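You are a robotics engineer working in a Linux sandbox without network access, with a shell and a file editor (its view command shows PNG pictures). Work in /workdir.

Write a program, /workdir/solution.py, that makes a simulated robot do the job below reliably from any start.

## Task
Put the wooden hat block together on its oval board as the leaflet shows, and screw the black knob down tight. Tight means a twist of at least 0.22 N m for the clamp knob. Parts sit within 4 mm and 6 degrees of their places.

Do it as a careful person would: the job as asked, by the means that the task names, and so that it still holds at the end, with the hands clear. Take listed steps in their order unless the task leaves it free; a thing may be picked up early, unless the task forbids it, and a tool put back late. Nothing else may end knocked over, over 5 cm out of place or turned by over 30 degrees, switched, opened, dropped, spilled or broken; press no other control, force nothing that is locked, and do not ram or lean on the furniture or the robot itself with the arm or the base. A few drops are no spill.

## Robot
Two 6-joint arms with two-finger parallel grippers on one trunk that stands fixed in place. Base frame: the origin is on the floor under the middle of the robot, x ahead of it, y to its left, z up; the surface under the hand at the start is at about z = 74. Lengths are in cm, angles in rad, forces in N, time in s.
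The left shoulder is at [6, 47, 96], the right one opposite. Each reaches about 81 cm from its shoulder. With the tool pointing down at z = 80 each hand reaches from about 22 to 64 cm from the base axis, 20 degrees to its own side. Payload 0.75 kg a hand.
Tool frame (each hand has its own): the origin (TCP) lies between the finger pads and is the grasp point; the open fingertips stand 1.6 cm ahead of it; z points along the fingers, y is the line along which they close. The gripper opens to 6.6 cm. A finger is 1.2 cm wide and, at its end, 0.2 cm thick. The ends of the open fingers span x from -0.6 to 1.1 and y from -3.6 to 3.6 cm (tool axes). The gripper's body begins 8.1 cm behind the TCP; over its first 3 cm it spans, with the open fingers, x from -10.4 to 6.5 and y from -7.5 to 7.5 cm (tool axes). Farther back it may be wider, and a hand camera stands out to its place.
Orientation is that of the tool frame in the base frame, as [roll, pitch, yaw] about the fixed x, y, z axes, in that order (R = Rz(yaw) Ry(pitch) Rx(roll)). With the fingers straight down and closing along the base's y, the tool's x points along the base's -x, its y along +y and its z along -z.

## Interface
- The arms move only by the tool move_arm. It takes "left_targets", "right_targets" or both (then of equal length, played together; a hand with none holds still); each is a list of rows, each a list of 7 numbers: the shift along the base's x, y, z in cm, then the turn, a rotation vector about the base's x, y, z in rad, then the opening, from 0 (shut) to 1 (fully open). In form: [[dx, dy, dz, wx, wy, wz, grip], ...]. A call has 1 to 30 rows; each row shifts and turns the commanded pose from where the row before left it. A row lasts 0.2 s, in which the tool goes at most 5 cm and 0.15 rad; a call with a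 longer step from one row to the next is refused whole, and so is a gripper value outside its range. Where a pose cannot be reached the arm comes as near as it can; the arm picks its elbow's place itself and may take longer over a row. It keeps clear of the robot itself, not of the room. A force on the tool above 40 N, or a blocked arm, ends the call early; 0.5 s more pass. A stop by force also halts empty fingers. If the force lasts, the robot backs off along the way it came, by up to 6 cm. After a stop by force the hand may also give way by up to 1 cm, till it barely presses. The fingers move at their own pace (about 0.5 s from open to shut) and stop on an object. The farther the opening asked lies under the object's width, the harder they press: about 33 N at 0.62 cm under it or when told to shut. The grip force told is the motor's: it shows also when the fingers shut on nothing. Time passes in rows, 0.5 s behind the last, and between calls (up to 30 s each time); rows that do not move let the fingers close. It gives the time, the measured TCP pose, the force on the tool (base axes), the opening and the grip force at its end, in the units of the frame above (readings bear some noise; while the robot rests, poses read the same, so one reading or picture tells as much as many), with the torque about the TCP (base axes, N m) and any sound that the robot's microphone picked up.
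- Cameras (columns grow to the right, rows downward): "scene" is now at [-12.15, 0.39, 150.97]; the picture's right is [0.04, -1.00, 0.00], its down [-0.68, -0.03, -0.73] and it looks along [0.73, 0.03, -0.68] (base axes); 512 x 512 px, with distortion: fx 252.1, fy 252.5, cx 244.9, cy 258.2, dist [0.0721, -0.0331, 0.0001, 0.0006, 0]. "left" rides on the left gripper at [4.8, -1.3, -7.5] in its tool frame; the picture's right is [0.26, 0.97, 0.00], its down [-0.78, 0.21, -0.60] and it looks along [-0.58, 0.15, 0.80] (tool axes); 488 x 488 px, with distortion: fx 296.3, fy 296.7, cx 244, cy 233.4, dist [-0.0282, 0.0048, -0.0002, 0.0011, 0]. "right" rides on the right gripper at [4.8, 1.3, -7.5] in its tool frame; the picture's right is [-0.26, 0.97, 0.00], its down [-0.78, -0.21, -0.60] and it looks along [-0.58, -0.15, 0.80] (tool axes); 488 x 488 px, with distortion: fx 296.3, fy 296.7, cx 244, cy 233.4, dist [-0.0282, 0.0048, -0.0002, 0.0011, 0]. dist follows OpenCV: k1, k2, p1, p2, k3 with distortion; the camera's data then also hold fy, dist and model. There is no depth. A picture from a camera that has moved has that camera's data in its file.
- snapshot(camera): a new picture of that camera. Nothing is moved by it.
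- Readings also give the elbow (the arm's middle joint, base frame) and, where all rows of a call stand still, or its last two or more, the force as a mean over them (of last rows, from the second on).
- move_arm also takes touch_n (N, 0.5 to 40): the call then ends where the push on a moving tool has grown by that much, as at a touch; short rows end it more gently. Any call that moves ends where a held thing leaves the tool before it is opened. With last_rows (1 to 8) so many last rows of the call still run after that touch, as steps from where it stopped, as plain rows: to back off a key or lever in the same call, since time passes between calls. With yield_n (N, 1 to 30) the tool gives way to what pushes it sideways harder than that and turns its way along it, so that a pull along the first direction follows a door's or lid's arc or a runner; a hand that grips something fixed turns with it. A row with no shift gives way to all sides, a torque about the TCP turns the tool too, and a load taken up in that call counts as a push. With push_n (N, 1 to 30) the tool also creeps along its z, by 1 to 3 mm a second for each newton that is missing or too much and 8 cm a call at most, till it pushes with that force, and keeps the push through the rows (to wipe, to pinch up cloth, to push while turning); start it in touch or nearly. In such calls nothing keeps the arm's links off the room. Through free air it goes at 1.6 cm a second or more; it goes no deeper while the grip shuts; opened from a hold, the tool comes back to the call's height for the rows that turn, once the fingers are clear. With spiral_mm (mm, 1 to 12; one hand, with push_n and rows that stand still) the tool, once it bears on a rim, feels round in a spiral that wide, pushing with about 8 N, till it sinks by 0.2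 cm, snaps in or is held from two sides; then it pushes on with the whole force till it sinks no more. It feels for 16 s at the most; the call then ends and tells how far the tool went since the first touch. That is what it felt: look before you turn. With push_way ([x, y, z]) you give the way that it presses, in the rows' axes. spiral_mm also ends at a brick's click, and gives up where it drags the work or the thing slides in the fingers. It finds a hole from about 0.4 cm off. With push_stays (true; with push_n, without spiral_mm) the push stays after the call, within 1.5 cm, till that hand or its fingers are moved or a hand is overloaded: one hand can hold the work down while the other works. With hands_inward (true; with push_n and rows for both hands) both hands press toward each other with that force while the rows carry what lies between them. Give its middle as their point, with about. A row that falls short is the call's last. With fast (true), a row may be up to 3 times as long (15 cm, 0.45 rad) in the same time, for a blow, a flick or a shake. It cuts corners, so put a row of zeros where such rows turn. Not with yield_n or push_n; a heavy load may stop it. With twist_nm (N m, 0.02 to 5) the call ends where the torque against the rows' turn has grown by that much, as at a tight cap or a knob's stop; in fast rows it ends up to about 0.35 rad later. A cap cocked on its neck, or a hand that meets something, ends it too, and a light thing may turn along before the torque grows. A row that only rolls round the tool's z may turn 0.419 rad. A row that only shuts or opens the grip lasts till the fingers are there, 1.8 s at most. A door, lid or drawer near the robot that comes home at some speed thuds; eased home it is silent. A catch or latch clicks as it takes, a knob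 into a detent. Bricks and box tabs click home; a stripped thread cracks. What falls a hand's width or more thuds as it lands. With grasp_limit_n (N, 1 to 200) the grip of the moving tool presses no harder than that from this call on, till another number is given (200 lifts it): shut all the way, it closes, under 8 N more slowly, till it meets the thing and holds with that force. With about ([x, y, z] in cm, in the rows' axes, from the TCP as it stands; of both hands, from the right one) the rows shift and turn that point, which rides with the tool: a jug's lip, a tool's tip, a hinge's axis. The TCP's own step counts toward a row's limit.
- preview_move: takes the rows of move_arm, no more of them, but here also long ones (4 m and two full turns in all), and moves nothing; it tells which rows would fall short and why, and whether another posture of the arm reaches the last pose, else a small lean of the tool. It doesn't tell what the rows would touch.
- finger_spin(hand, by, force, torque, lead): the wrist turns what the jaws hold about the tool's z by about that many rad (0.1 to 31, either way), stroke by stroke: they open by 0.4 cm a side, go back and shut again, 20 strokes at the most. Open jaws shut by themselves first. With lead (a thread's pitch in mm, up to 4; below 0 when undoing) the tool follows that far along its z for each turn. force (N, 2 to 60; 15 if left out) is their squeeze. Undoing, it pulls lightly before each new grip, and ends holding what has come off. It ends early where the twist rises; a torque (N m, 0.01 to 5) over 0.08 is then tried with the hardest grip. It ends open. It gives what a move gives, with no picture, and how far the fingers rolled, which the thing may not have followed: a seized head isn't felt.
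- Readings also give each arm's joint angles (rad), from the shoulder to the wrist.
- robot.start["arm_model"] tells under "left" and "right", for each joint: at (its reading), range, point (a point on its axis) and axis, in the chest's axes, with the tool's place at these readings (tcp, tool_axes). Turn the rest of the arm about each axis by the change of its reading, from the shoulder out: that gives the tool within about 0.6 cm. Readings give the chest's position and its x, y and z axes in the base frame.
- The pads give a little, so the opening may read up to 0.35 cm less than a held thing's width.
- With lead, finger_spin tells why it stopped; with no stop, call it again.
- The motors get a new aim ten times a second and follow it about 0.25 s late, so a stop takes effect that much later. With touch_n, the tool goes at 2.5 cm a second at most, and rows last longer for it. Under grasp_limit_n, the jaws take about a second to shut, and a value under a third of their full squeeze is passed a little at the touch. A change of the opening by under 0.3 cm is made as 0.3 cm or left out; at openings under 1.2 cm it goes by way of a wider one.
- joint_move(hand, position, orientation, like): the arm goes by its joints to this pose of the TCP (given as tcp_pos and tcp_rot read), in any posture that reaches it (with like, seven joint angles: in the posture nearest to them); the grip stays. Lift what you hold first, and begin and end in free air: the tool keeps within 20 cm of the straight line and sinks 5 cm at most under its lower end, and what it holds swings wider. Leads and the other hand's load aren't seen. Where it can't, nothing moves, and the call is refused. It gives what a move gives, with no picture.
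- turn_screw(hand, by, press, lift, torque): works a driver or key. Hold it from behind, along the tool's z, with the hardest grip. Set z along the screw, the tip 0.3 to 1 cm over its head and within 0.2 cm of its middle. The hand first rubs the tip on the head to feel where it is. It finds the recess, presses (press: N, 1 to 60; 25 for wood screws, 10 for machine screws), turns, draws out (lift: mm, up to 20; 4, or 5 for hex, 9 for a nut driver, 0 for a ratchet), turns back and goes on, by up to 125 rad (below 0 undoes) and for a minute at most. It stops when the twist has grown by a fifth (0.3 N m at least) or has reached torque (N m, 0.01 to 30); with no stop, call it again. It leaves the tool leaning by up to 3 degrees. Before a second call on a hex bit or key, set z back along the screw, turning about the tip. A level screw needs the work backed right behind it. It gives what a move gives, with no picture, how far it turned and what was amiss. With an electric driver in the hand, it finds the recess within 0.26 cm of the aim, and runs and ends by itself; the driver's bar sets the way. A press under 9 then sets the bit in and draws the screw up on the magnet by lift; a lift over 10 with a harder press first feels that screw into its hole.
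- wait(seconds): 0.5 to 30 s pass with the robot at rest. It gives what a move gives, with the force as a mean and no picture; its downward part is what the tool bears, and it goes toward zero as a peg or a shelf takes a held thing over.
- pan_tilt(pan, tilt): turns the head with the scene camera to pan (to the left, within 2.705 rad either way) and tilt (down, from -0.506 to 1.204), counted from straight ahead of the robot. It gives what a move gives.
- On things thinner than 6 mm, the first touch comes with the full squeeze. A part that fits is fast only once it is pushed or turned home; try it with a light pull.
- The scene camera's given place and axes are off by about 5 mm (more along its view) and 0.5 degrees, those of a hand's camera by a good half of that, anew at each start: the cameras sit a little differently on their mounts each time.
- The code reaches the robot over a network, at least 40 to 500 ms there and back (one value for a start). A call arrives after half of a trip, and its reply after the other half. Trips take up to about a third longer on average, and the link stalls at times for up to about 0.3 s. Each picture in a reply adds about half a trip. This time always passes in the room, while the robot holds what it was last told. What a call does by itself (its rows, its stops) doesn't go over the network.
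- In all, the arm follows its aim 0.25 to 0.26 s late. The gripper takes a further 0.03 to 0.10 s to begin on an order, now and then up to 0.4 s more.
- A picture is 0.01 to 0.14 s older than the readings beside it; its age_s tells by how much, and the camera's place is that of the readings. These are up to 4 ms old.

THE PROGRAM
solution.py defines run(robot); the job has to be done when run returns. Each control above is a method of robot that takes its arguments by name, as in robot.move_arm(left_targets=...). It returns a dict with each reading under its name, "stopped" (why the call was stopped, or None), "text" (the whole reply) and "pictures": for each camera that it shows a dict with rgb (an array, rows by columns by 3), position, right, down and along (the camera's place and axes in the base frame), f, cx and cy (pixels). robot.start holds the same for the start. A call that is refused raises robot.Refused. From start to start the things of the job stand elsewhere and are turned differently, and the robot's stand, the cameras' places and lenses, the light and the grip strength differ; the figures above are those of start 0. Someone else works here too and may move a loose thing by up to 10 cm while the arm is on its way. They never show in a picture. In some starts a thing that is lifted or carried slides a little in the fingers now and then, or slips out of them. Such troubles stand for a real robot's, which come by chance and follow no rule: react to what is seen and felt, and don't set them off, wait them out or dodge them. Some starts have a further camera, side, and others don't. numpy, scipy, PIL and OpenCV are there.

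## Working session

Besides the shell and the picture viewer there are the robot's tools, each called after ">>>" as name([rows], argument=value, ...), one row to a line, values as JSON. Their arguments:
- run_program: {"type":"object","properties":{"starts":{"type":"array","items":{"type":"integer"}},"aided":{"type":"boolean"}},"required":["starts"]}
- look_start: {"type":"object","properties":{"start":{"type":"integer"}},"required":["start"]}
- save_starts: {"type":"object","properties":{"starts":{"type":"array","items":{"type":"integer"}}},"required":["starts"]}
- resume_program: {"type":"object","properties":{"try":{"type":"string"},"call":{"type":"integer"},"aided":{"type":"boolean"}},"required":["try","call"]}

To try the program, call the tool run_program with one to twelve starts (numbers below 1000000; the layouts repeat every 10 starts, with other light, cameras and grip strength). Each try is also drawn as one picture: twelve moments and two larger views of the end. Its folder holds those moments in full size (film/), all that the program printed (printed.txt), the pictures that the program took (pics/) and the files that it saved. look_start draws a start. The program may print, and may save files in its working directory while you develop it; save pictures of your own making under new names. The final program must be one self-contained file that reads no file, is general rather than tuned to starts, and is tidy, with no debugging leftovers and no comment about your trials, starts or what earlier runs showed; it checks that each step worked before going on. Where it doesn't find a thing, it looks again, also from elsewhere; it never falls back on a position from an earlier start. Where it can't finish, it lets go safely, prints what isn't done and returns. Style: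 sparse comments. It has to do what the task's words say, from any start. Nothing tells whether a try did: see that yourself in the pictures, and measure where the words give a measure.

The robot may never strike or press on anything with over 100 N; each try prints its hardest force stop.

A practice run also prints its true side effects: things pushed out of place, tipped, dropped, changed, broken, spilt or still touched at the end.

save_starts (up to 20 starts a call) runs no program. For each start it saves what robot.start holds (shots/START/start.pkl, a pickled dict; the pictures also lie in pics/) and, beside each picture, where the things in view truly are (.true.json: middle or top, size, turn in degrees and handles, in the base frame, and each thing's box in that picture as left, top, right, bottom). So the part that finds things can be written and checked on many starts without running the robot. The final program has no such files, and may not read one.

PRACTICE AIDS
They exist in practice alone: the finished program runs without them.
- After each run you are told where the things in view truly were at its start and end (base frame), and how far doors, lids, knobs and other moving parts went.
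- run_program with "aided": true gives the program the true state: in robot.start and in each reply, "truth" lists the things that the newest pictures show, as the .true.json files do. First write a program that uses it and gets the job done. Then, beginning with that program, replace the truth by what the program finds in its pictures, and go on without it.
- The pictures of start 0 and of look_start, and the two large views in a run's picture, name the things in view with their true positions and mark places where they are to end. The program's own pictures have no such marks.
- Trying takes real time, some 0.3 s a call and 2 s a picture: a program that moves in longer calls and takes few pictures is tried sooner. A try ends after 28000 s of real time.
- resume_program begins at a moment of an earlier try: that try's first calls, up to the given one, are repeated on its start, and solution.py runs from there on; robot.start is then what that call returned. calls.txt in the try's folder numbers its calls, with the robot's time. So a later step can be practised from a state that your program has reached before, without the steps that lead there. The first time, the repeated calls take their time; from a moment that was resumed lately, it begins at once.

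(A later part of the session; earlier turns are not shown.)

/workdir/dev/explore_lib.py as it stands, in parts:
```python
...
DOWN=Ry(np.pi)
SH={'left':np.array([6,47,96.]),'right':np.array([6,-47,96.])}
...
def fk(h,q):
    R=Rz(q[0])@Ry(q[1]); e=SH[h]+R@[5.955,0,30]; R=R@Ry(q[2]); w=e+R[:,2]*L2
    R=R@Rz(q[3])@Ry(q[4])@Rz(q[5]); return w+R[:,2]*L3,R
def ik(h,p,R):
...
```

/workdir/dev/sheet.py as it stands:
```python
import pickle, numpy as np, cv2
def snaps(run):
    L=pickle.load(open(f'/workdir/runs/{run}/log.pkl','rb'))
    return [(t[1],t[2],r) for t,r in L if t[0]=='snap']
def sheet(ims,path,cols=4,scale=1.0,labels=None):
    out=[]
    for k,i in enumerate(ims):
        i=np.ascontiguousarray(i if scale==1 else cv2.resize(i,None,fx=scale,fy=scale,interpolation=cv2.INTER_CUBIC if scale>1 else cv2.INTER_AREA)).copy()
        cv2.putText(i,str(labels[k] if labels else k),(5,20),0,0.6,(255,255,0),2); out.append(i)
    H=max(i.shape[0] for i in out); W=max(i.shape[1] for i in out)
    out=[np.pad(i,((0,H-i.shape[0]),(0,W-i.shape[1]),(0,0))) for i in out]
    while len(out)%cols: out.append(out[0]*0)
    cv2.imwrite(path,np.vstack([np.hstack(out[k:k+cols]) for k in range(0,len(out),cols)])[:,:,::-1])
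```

View /tmp/a.png

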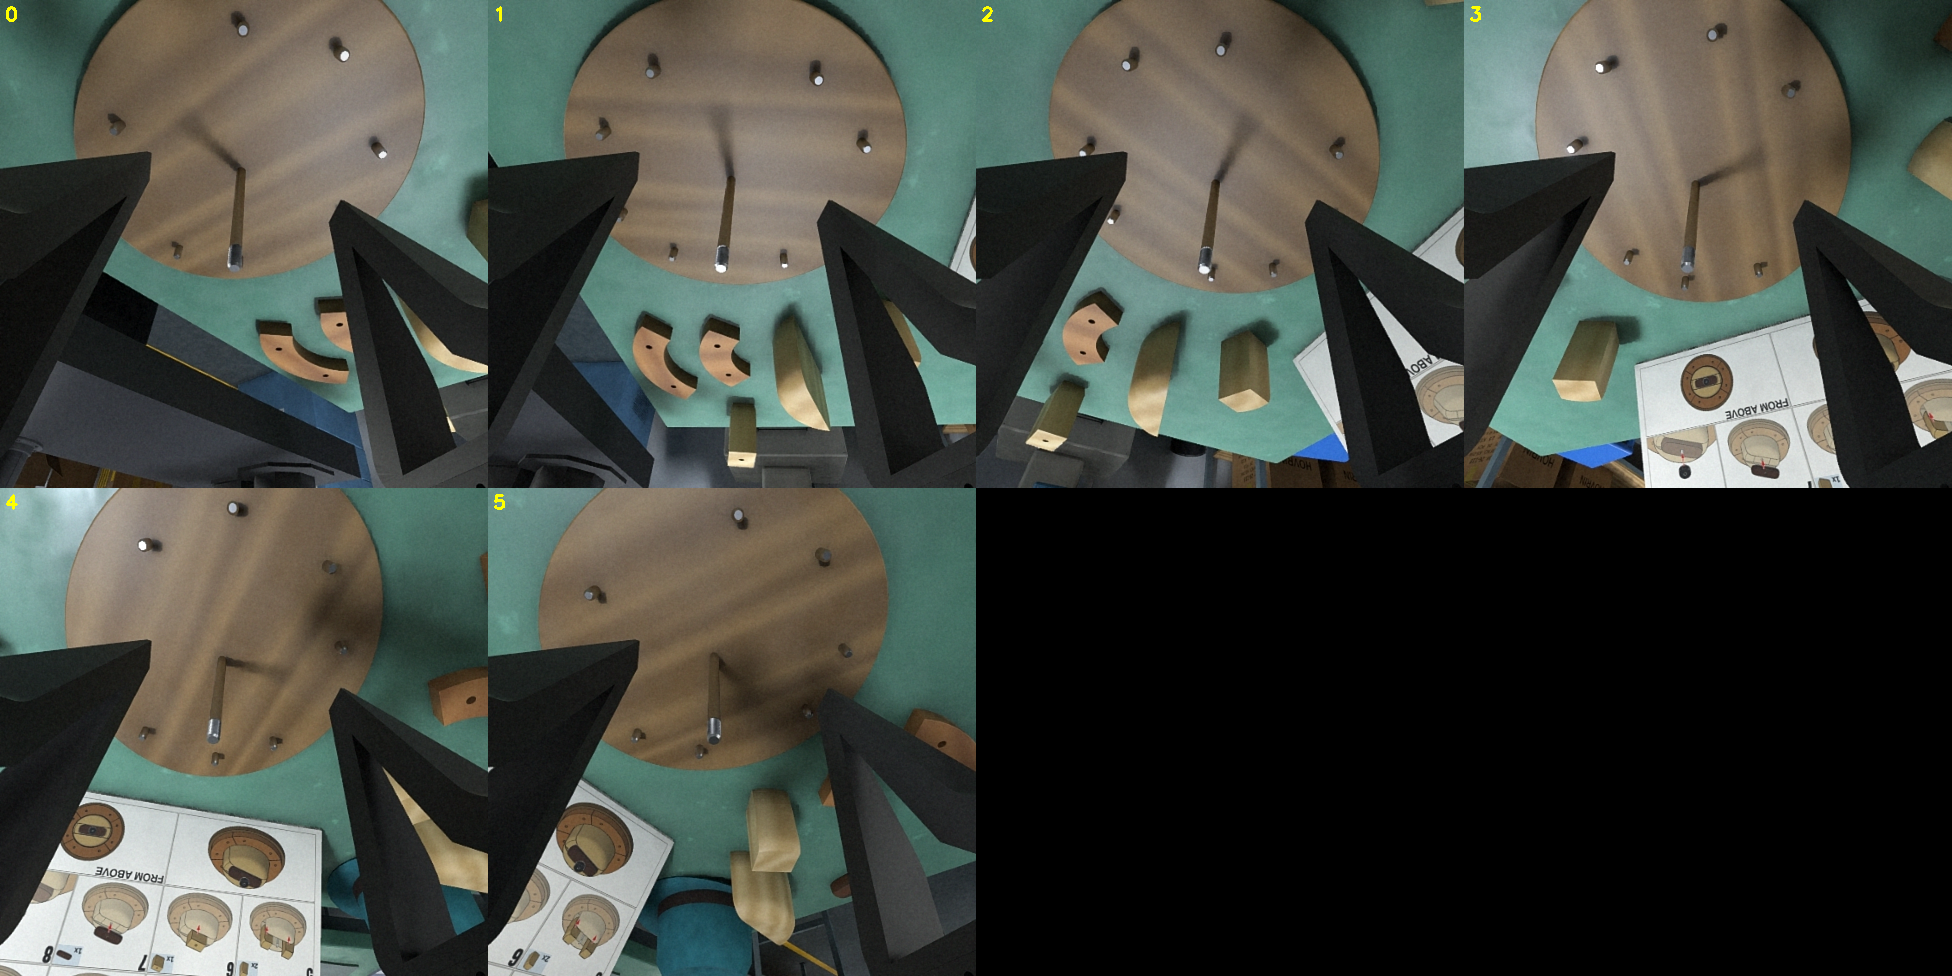

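View /tmp/b.png

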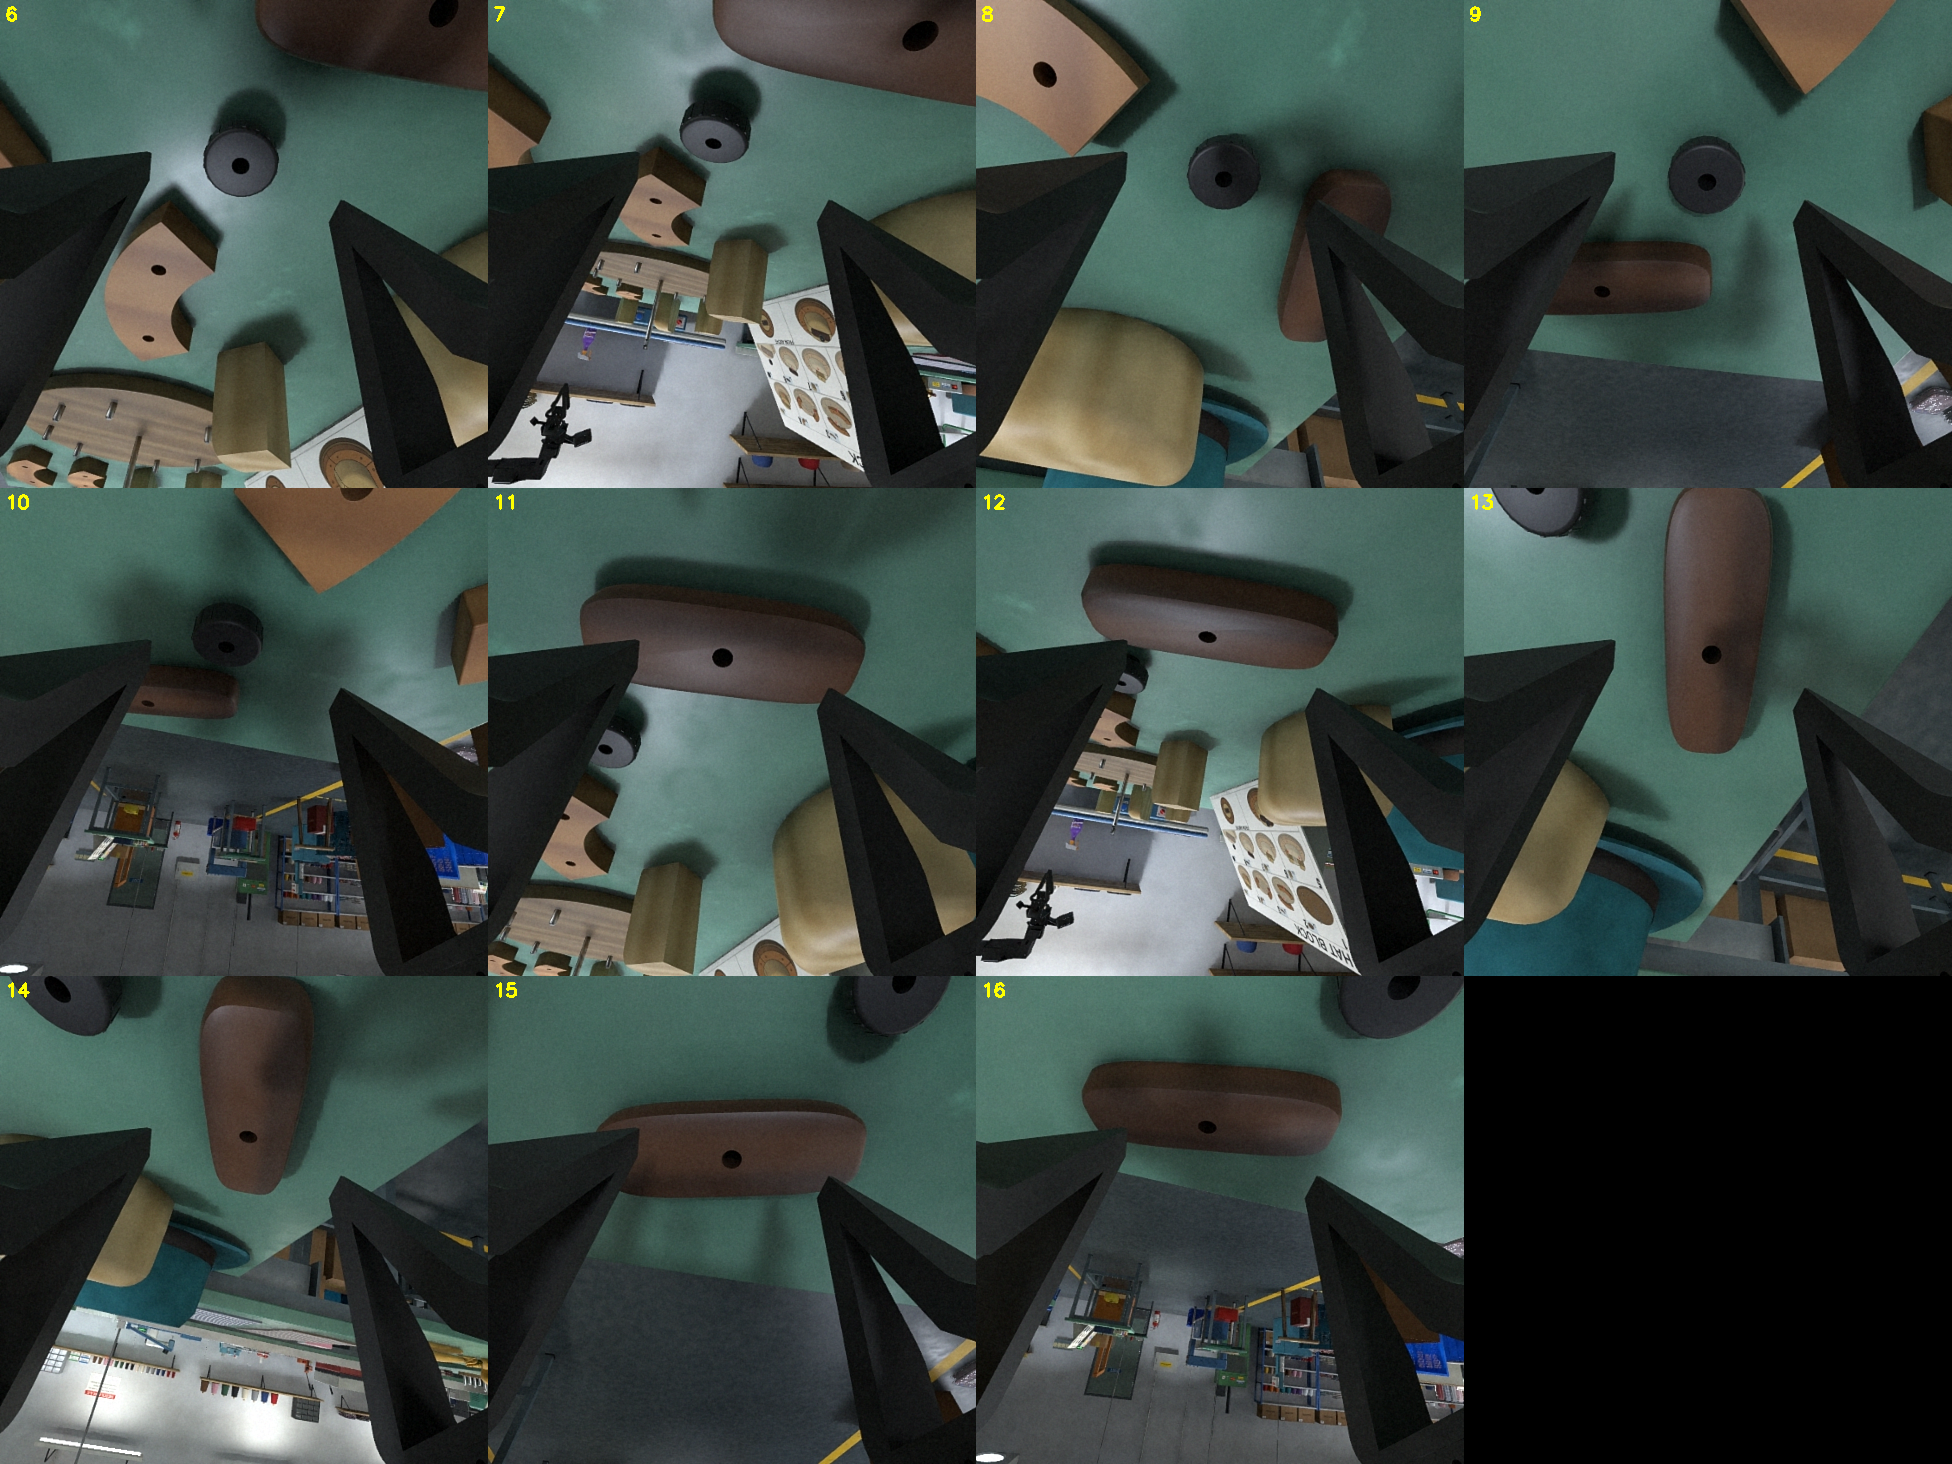

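View /tmp/c.png

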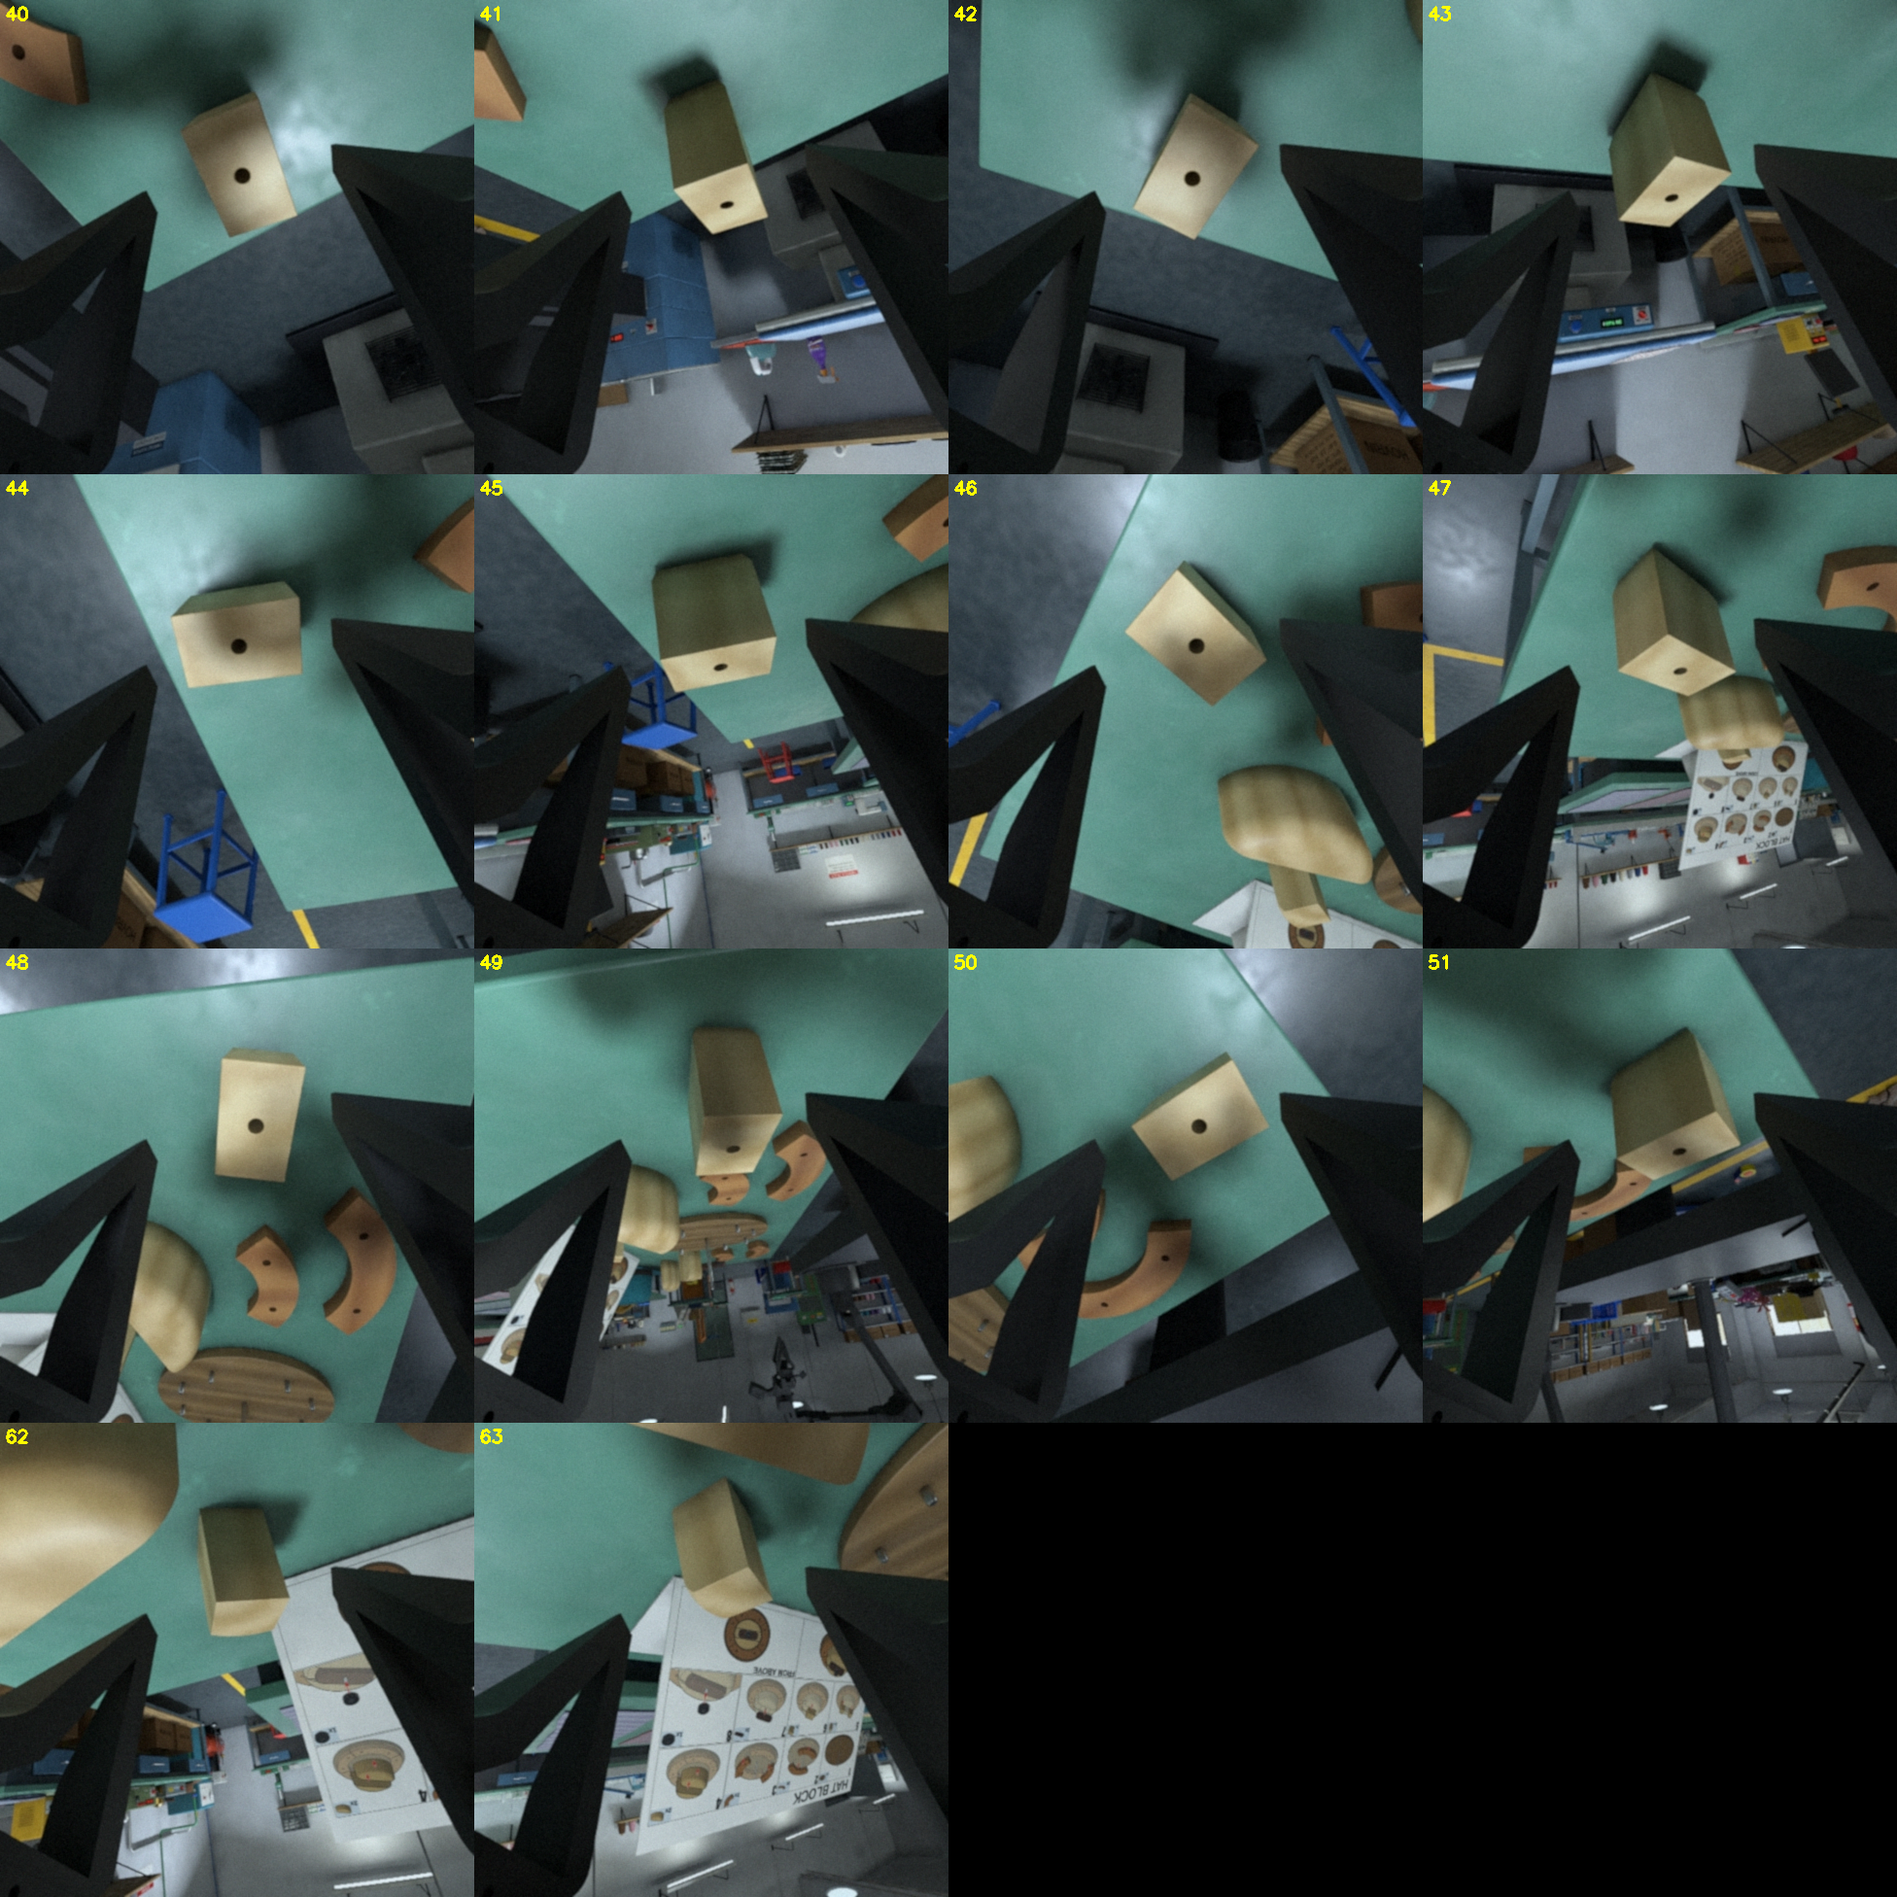

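View /tmp/d.png

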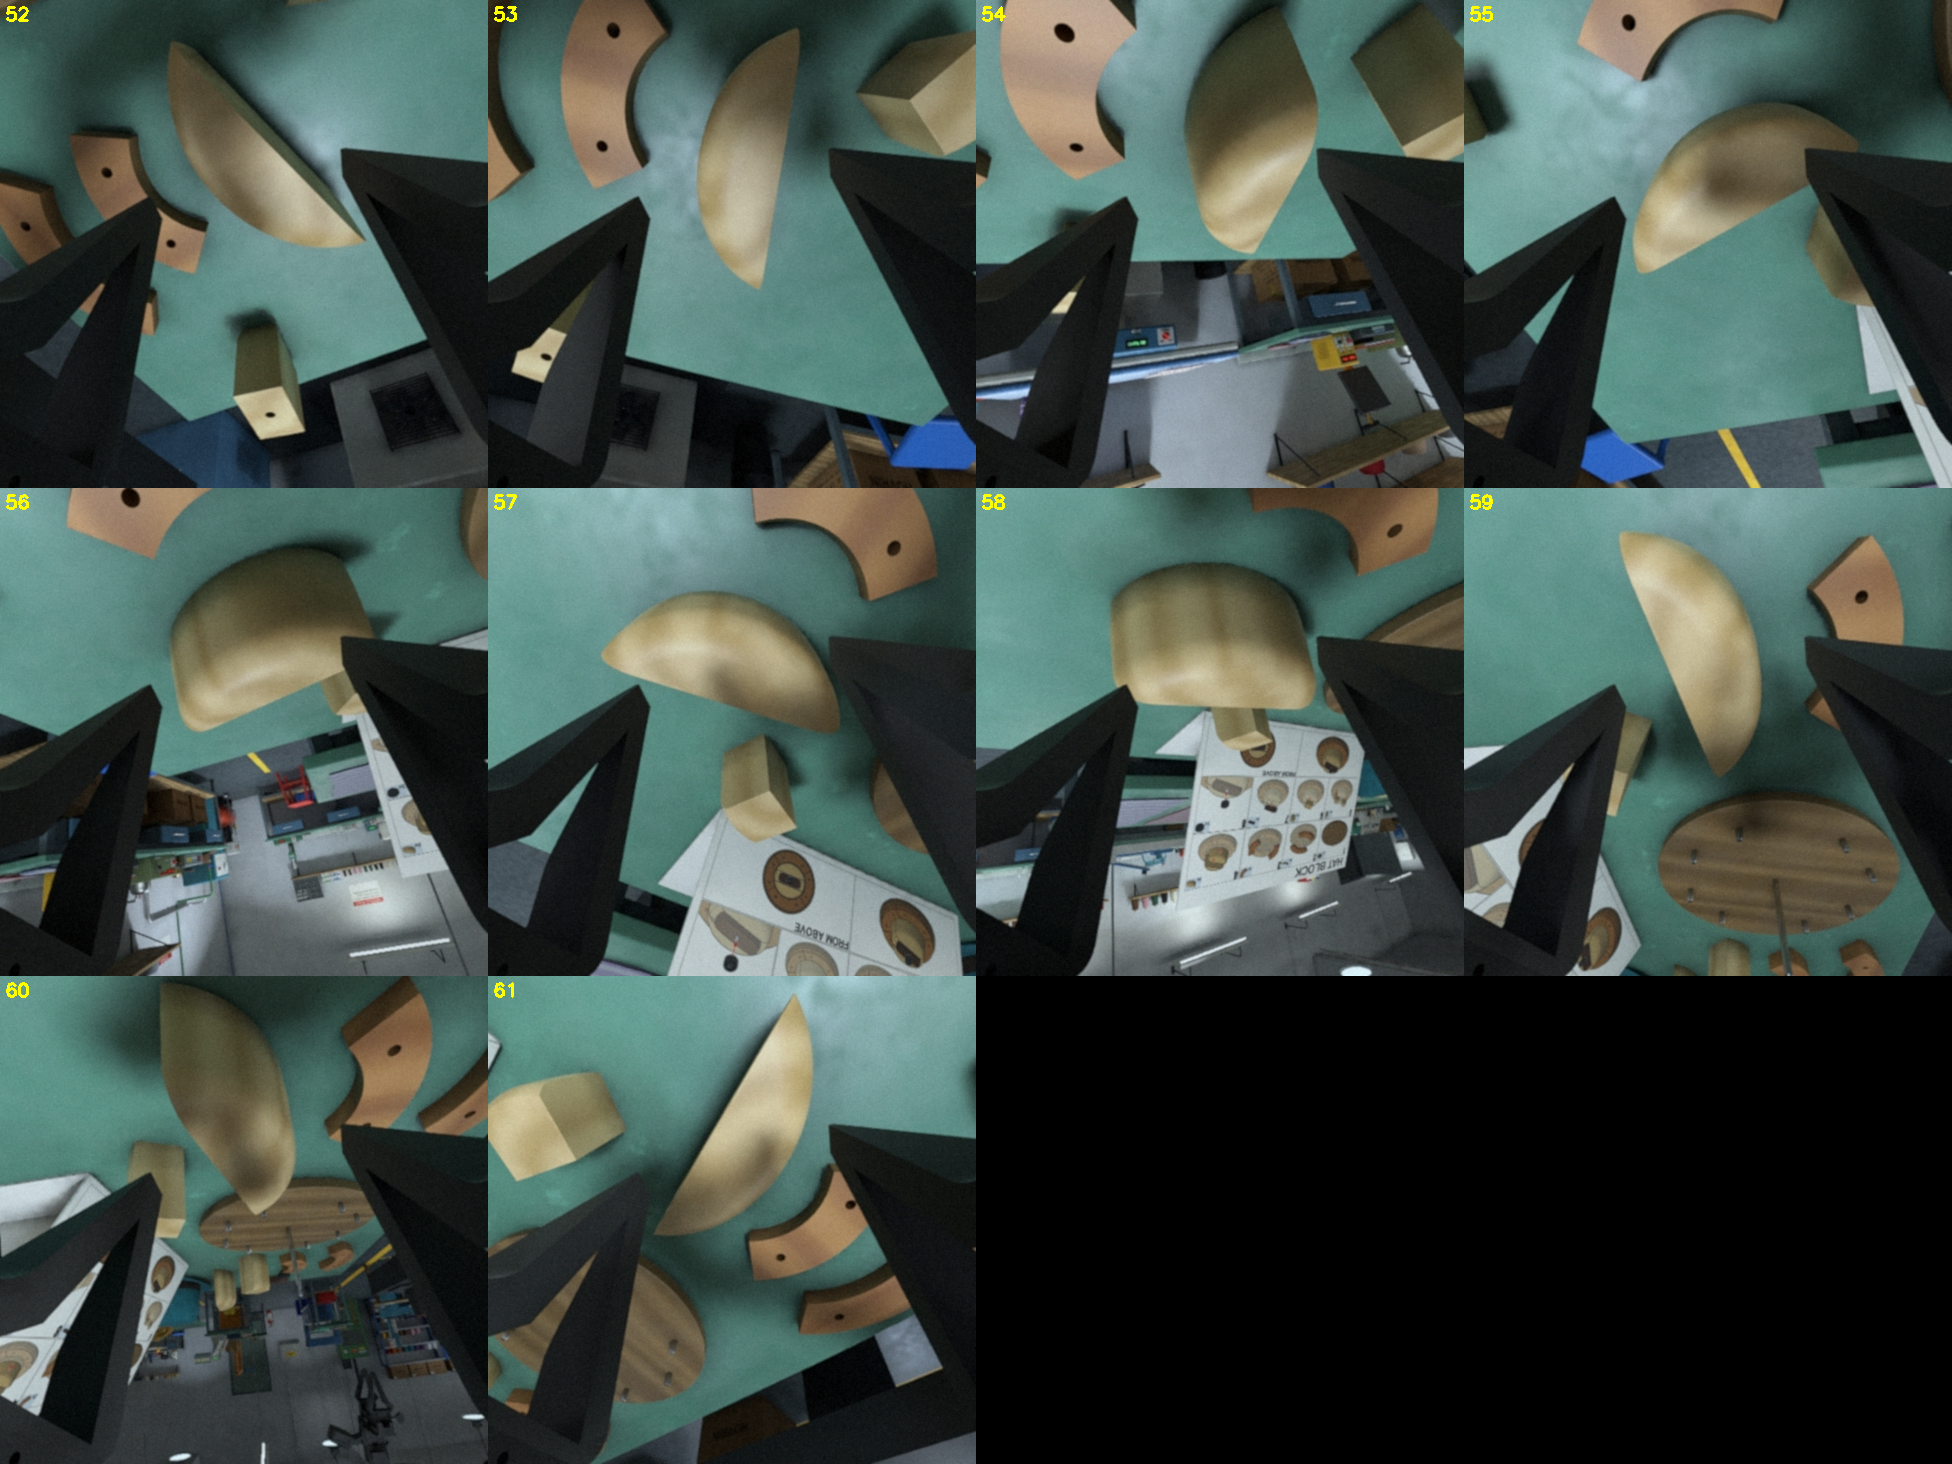

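```bash
cd /workdir; python3 -c "
import sys; sys.path.insert(0,'dev')
from sheet import *
S=snaps('004_start0')
def crop(k,x0,y0,w,h,s):
    c,t,r=S[k]; return cv2.resize(r['pictures'][c]['rgb'][y0:y0+h,x0:x0+w],None,fx=s,fy=s,interpolation=cv2.INTER_CUBIC)
a=crop(1,60,0,380,310,3)
b=crop(6,0,330,300,158,3)
c=crop(7,70,220,200,155,3)
d=crop(6,180,100,120,120,5)
e=crop(7,170,80,120,103,5)
f=crop(1,200,225,80,60,8)
W=1760
def row(*ims):
    H=max(i.shape[0] for i in ims); r=np.hstack([np.pad(i,((0,H-i.shape[0]),(0,0),(0,0))) for i in ims]); return np.pad(r,((0,0),(0,max(0,W-r.shape[1])),(0,0)))[:,:W]
cv2.imwrite('/tmp/a.png',np.vstack([row(a,np.vstack([d,e[:330]])),row(b,c)])[:,:,::-1])
"
```

```text
(no output)
```

View /tmp/a.png

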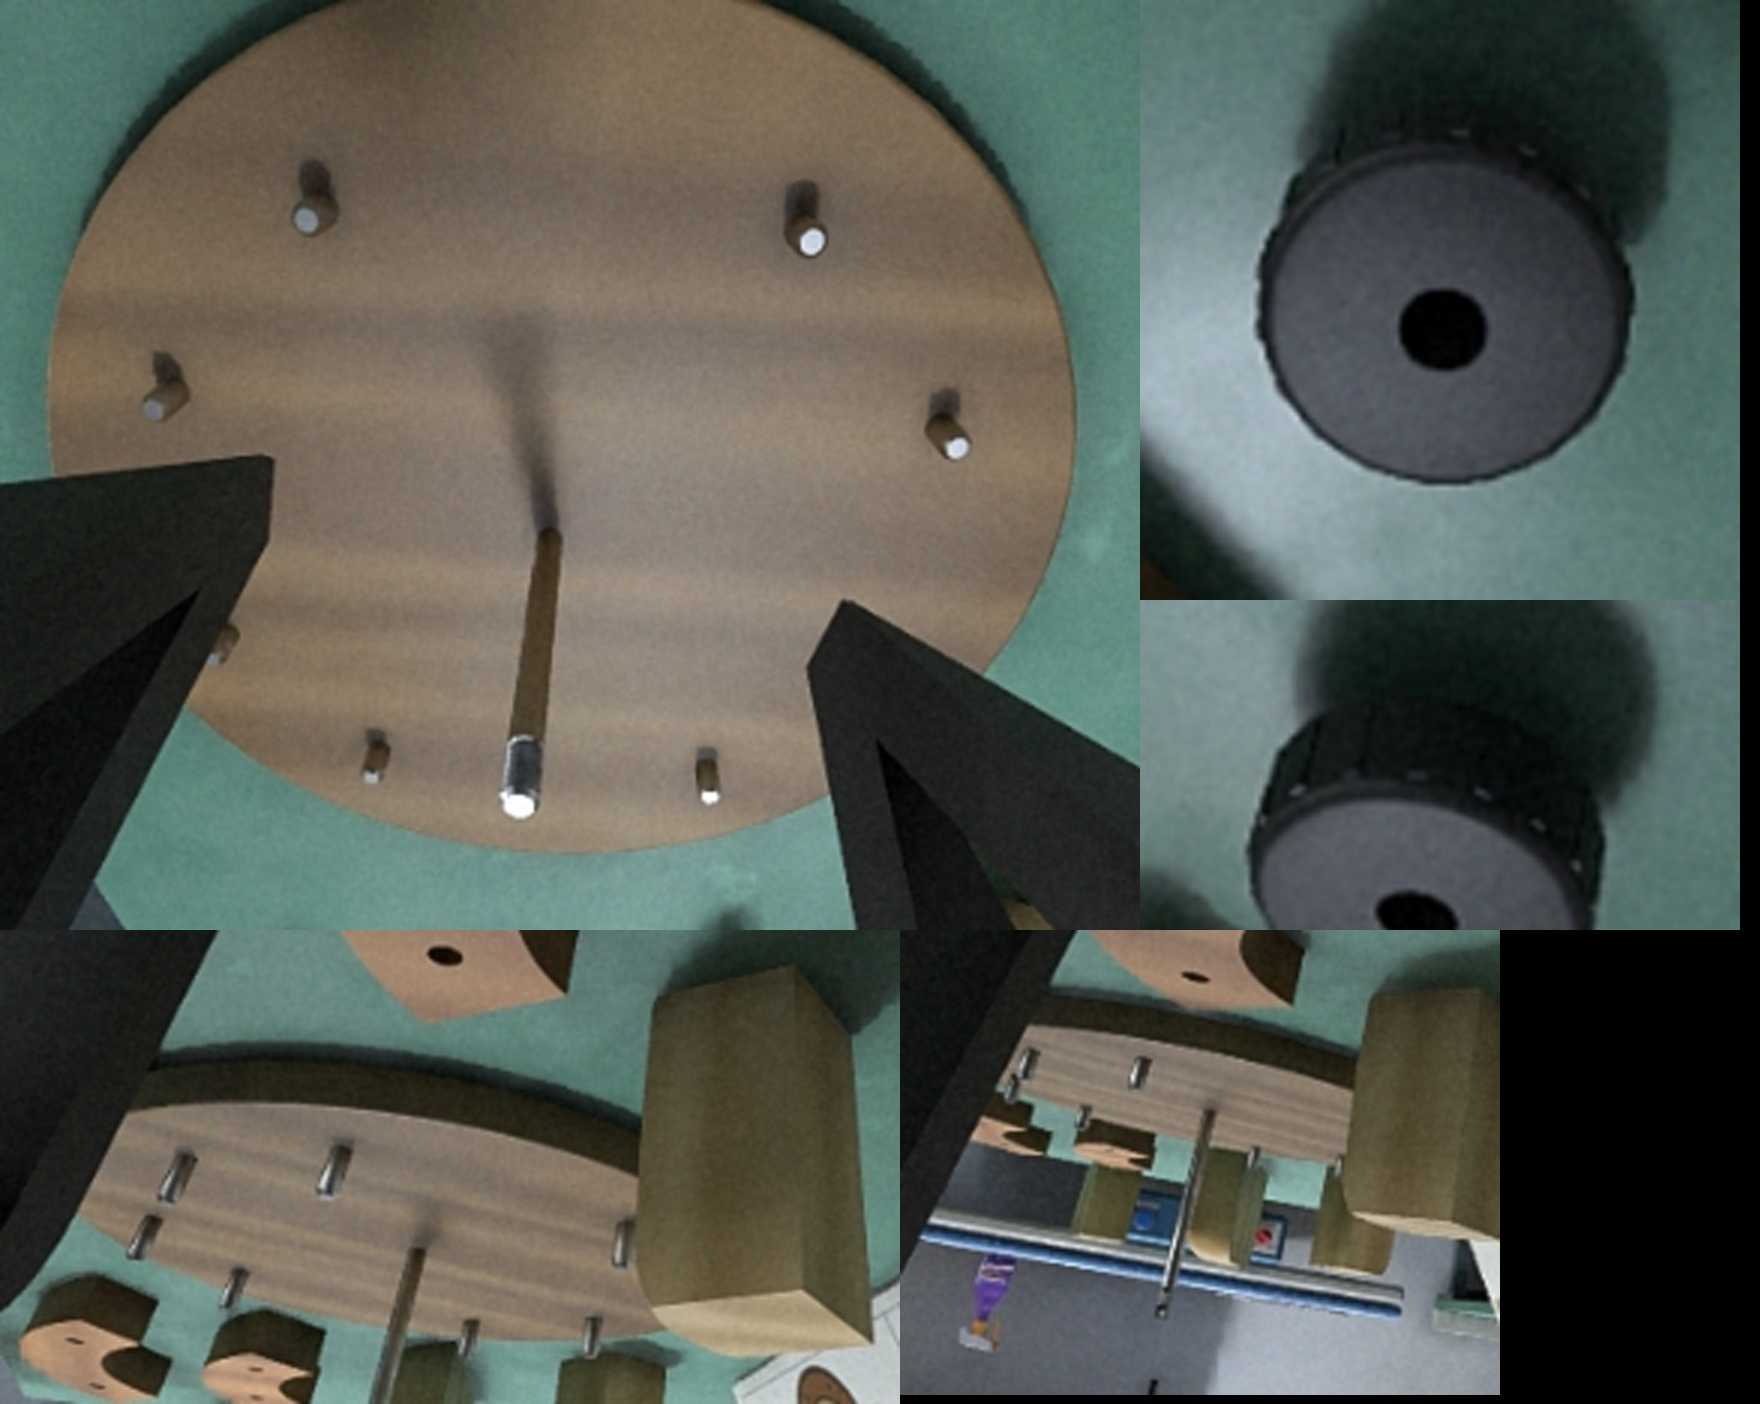

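```bash
cd /workdir; cat > dev/fric.py <<'EOF'
import sys; sys.path.insert(0,'dev')
from explore_lib import *
import pickle
L=pickle.load(open('runs/004_start0/log.pkl','rb'))
def pose(r,h): return np.array(r[h+'_tcp_pos'],float), Rot.from_euler('xyz',r[h+'_tcp_rot']).as_matrix()
def jac(h,q):
    p,R=fk(h,q); J=np.zeros((6,6))
    for j in range(6):
        d=q.copy(); d[j]+=1e-5; p2,R2=fk(h,d)
        J[:3,j]=(p2-p)/1e-5/100; J[3:,j]=Rot.from_matrix(R2@R.T).as_rotvec()/1e-5
    return J
cmd={h:[pose(L[0][1],h)[0]+[0,0,0.3],DOWN.copy()] for h in SH}
prev={h:ik(h,*pose(L[0][1],h)) for h in SH}
D={h:[] for h in SH}
for t,r in L[1:]:
    if t[0]!='move': continue
    h=t[1]
    for row in t[2]:
        q_before=ik(h,*cmd[h])
        cmd[h][0]=cmd[h][0]+row[:3]; cmd[h][1]=Rot.from_rotvec(row[3:6]).as_matrix()@cmd[h][1]
    qc=ik(h,*cmd[h]); q=ik(h,*pose(r,h))
    if qc is None or q is None or q_before is None: print('none'); continue
    tau=jac(h,q).T@np.r_[r[h+'_force'],r[h+'_moment']]
    D[h].append(np.r_[q,qc-q,q-prev[h],tau,qc-q_before]); prev[h]=q
    if 'short' in r['text'] or 'near' in r['text']: print(r['text'])
for h in SH:
    A=np.array(D[h]); print(h,len(A))
    for a in A[:22]: print(np.round(a[6:12]*1000).astype(int), np.round(a[12:18]*1000).astype(int), np.round(a[18:24],2))
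pickle.dump(D,open('/tmp/fric.pkl','wb'))
import cv2
im=np.full((900,1800,3),255,np.uint8)
for r,h in enumerate(SH):
    A=np.array(D[h])
    for j in range(6):
        e=A[:,6+j]; tau=A[:,18+j]
        c=np.polyfit(e,tau,1); print(h,j,'kp',c, 'res',np.std(tau-np.polyval(c,e)))
        for sg in (1,-1):
            m=sg*A[:,12+j]>0.02
            if m.sum(): print('    dir',sg,m.sum(),'e',(e[m].mean()*1000).round(1),(e[m].std()*1000).round(1),'tau',tau[m].mean().round(2),tau[m].std().round(2))
EOF
python3 dev/fric.py
```

```text
left 42
[  4 -74 118   2 -83   2] [  102   763 -1307    -9   580  2693] [ 0.19  0.05  0.49  0.04  0.89 -0.01]
[  4 -55  50   0 -37   1] [   1 -159  501   12 -392    6] [ 0.13 -1.44 -3.81  0.   -3.45 -0.02]
[  4 -47  28   1 -30   1] [  0  -5 -24  -1  37   0] [-0.01  1.53  1.23 -0.03  0.42  0.05]
[ -1 -48  31   0 -27  -7] [ -11 -188  341   29 -160 -613] [-0.17 -0.34 -2.97 -0.1  -2.47 -0.04]
[ -6 -39  20   5 -20  -7] [ -47 -120  206   -7  -87 -658] [-0.02  0.5  -2.51  0.05 -2.33 -0.02]
[ -5 -41  26   5 -24 -13] [ -91   -8   18    4    0 -778] [ 0.09 -0.48 -3.15  0.01 -2.3  -0.01]
[ -6  -5  -9   3  -4 -12] [ -63   55 -117    1   40 -771] [0.07 1.18 3.   0.05 1.94 0.01]
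[-2 -4 -7 -4 -3 -8] [ -14  230 -389  -10  169 -707] [0.22 1.91 3.52 0.08 2.69 0.02]
[  6 -25  11   0 -18   4] [ 968 -591  982  -13 -347 3161] [ 0.14  0.25 -2.17  0.02 -1.52 -0.07]
[  5   3  12  -6 -28   5] [  18  161  182    0 -409   23] [-0.22 -0.91 -0.94  0.02 -0.18  0.06]
[  5 -18 -12  -3 -13   2] [   0 -181 -111   -3  322    2] [ 0.21  1.1   0.53  0.15 -0.28 -0.01]
[  4   6 -10 -11  -7   9] [ 328   90 -129 -479  229  453] [-0.46 -0.04  1.96  0.39  1.28  0.02]
[  4  14   0  -9 -18  15] [   0  230  105  -54 -276  184] [ 0.08 -0.97 -0.93 -0.17 -0.05  0.02]
[  5 -26  -8   0  -3   9] [  -1 -168  -94   48  256 -155] [-0.06  1.59  0.87  0.26 -0.4   0.  ]
[ -2 -29  18   8 -21  -5] [ -352  -153    49   511  -107 -1999] [-0.34  0.08 -2.42 -0.14 -1.6   0.02]
[  7  14  -4   3 -17   0] [  -4  147  239  -19 -454  -14] [-0.24 -0.8  -0.78 -0.06 -0.11  0.  ]
[  3 -20  -6   2 -14  -1] [   4 -172 -133   -1  339    5] [-0.39  1.02  0.55 -0.16 -0.2  -0.01]
[ -3   7 -12   4  -5  -8] [  -30    11   -98    32    89 -1544] [ 0.18  0.42  2.02  0.08  1.1  -0.  ]
[ -1   5   4  -1 -10  -4] [  10  221  160  -34 -400   20] [-0.31 -0.97 -0.96 -0.05 -0.18  0.02]
[  5 -26  -6   0  -2   2] [  -6 -181 -130   -1  345   -4] [-0.03  1.46  0.77  0.02 -0.23  0.01]
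[  2 -17  12   9  -2 -13] [-339   -3   11  519   87 -517] [-0.63  0.21 -1.17 -0.02 -1.05  0.02]
[  4   3  17  12 -22 -15] [  -3  226  126   89 -275 -233] [ 0.07 -0.86 -0.9   0.21 -0.06 -0.05]
right 143
[  6 -12  10  -3 -15   8] [-848 -718  872   16 -162 -844] [ 0.04 -0.22 -1.51  0.03 -0.58  0.03]
[ -2   1  -4   8 -18   8] [ 709  382 -373   53 -107 2489] [-0.03  0.27  1.96 -0.16  1.4  -0.01]
[  1  15   4  12 -27  -4] [  -6  155  372   41 -571  -47] [ 0.05 -0.99 -0.83  0.   -0.02 -0.02]
[ -5 -17  -4   8 -18  -8] [  7 -50 -64  -9 144  27] [ 0.03  1.46  0.93  0.06 -0.15  0.04]
[-3  1 -5  2 -9  5] [ 200  586 -937 -287  898  210] [-0.36  0.53  2.12  0.14  1.45 -0.05]
[ -4  -7  21   0 -25   7] [   1  112  106   16 -189   50] [ 0.14 -1.05 -0.73 -0.09  0.09  0.03]
[ -4 -41  11  -1 -16   7] [  -1  -53 -108   -6  193  -37] [-0.1   1.59  0.21  0.11 -0.93  0.01]
[ -2 -11   3  11 -15  -6] [ -231  -648   857   375  -707 -1174] [-0.14 -0.19 -2.1   0.11 -1.22  0.04]
[  4   9   4   4 -12   0] [  18   78  109   -7 -219  -29] [-0.17 -0.75 -0.64  0.04  0.03 -0.01]
[  4 -16 -10   3  -4   2] [  1 -52 -59 -16 139  31] [ 0.17  1.41  1.05  0.04 -0.1   0.02]
[-3  5 -9 -7 -4  9] [ 494  208 -302 -594  380  647] [-0.34  0.18  1.52  0.34  0.83  0.04]
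[ -9   7   1  -2 -16   5] [  -2  152   89  -20 -201  122] [ 0.22 -1.2  -0.86 -0.16  0.12 -0.  ]
[ -6 -21  -9   4  -7   3] [  -2 -102  -79   14  190  -92] [ 0.3   0.88  0.16  0.15 -0.54 -0.01]
[ -4 -17   7   6 -16  -7] [ -474  -230   191   563  -155 -1506] [-0.15  0.34 -2.06  0.02 -1.43  0.01]
[  2   6   6  -2 -14   2] [   7   43  130   -7 -227  -40] [-0.34 -1.04 -1.05 -0.09 -0.09  0.03]
[  2 -15 -14  -6   0   3] [  0 -54 -53  -5 133  19] [-0.34  1.11  0.59 -0.21 -0.35 -0.01]
[  0  -6   6 -13 -16  15] [ 566 -281  356 -732 -214  929] [ 0.63  0.15 -1.52 -0.05 -0.86  0.05]
[ -7  23  -3 -17 -16  23] [   7  194  139 -181 -274  297] [-0.02 -0.84 -0.97 -0.22  0.04  0.02]
[ 1 -1 -9 -3 -7 20] [  -8 -179  -94  169  222 -267] [ 0.25  1.    0.84  0.26 -0.28 -0.05]
[ -5  10 -11   1  -5  -4] [ -526   249  -440   623   364 -1750] [0.22 0.22 1.97 0.07 1.04 0.01]
[  1   7  12 -10 -25   8] [  -8   95   69   -7 -166  -31] [-0.37 -0.72 -1.   -0.11 -0.19  0.02]
[  1 -19  -8  -9  -7   7] [ -1 -55 -55   0 138   0] [-0.13  1.15  0.32 -0.03 -0.57  0.01]
left 0 kp [-9.962 -0.056] res 0.3479941407505575
    dir 1 7 e 5.2 1.5 tau -0.13 0.42
    dir -1 10 e -1.9 3.2 tau -0.15 0.52
left 1 kp [-18.006  -0.052] res 0.9554351164346448
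    dir 1 18 e -0.7 18.9 tau -0.38 0.91
    dir -1 19 e -27.8 10.4 tau 0.74 0.89
left 2 kp [-34.01    0.101] res 1.664886402224172
    dir 1 20 e 13.4 12.6 tau -1.65 0.89
    dir -1 20 e 2.1 28.4 tau 1.49 0.9
left 3 kp [0.466 0.034] res 0.13362468802066824
    dir 1 11 e 5.7 5.7 tau 0.09 0.13
    dir -1 11 e -10.5 16.2 tau -0.01 0.17
left 4 kp [17.644  0.06 ] res 1.2361777814099162
    dir 1 21 e -13.2 17.3 tau 0.4 1.03
    dir -1 19 e -20.2 7.4 tau -0.91 1.04
left 5 kp [0.56  0.005] res 0.027393351023692718
    dir 1 14 e 8.5 15.8 tau 0.01 0.03
    dir -1 16 e -7.5 7.8 tau -0.01 0.02
right 0 kp [-5.199 -0.052] res 0.3237746787752116
    dir 1 26 e 0.1 4.2 tau -0.13 0.38
    dir -1 25 e -2.0 3.1 tau -0.04 0.43
right 1 kp [-38.531  -0.035] res 0.7711209305603743
    dir 1 59 e 5.1 8.5 tau -0.34 0.75
    dir -1 55 e -17.8 11.0 tau 0.83 0.7
right 2 kp [-61.35    0.198] res 1.258416748177272
    dir 1 70 e 9.4 8.7 tau -1.21 0.7
    dir -1 65 e -3.3 9.0 tau 1.25 0.78
right 3 kp [1.229 0.018] res 0.1545710658684027
    dir 1 39 e 7.6 14.2 tau 0.05 0.16
    dir -1 48 e -8.0 9.4 tau -0.0 0.17
right 4 kp [10.101  0.082] res 0.8657188414288444
    dir 1 69 e -11.2 8.0 tau 0.26 0.82
    dir -1 74 e -20.9 7.9 tau -0.4 0.79
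right 5 kp [0.314 0.004] res 0.03176032332762029
    dir 1 53 e 10.7 10.6 tau 0.02 0.03
    dir -1 63 e -0.4 13.8 tau -0.0 0.03
```

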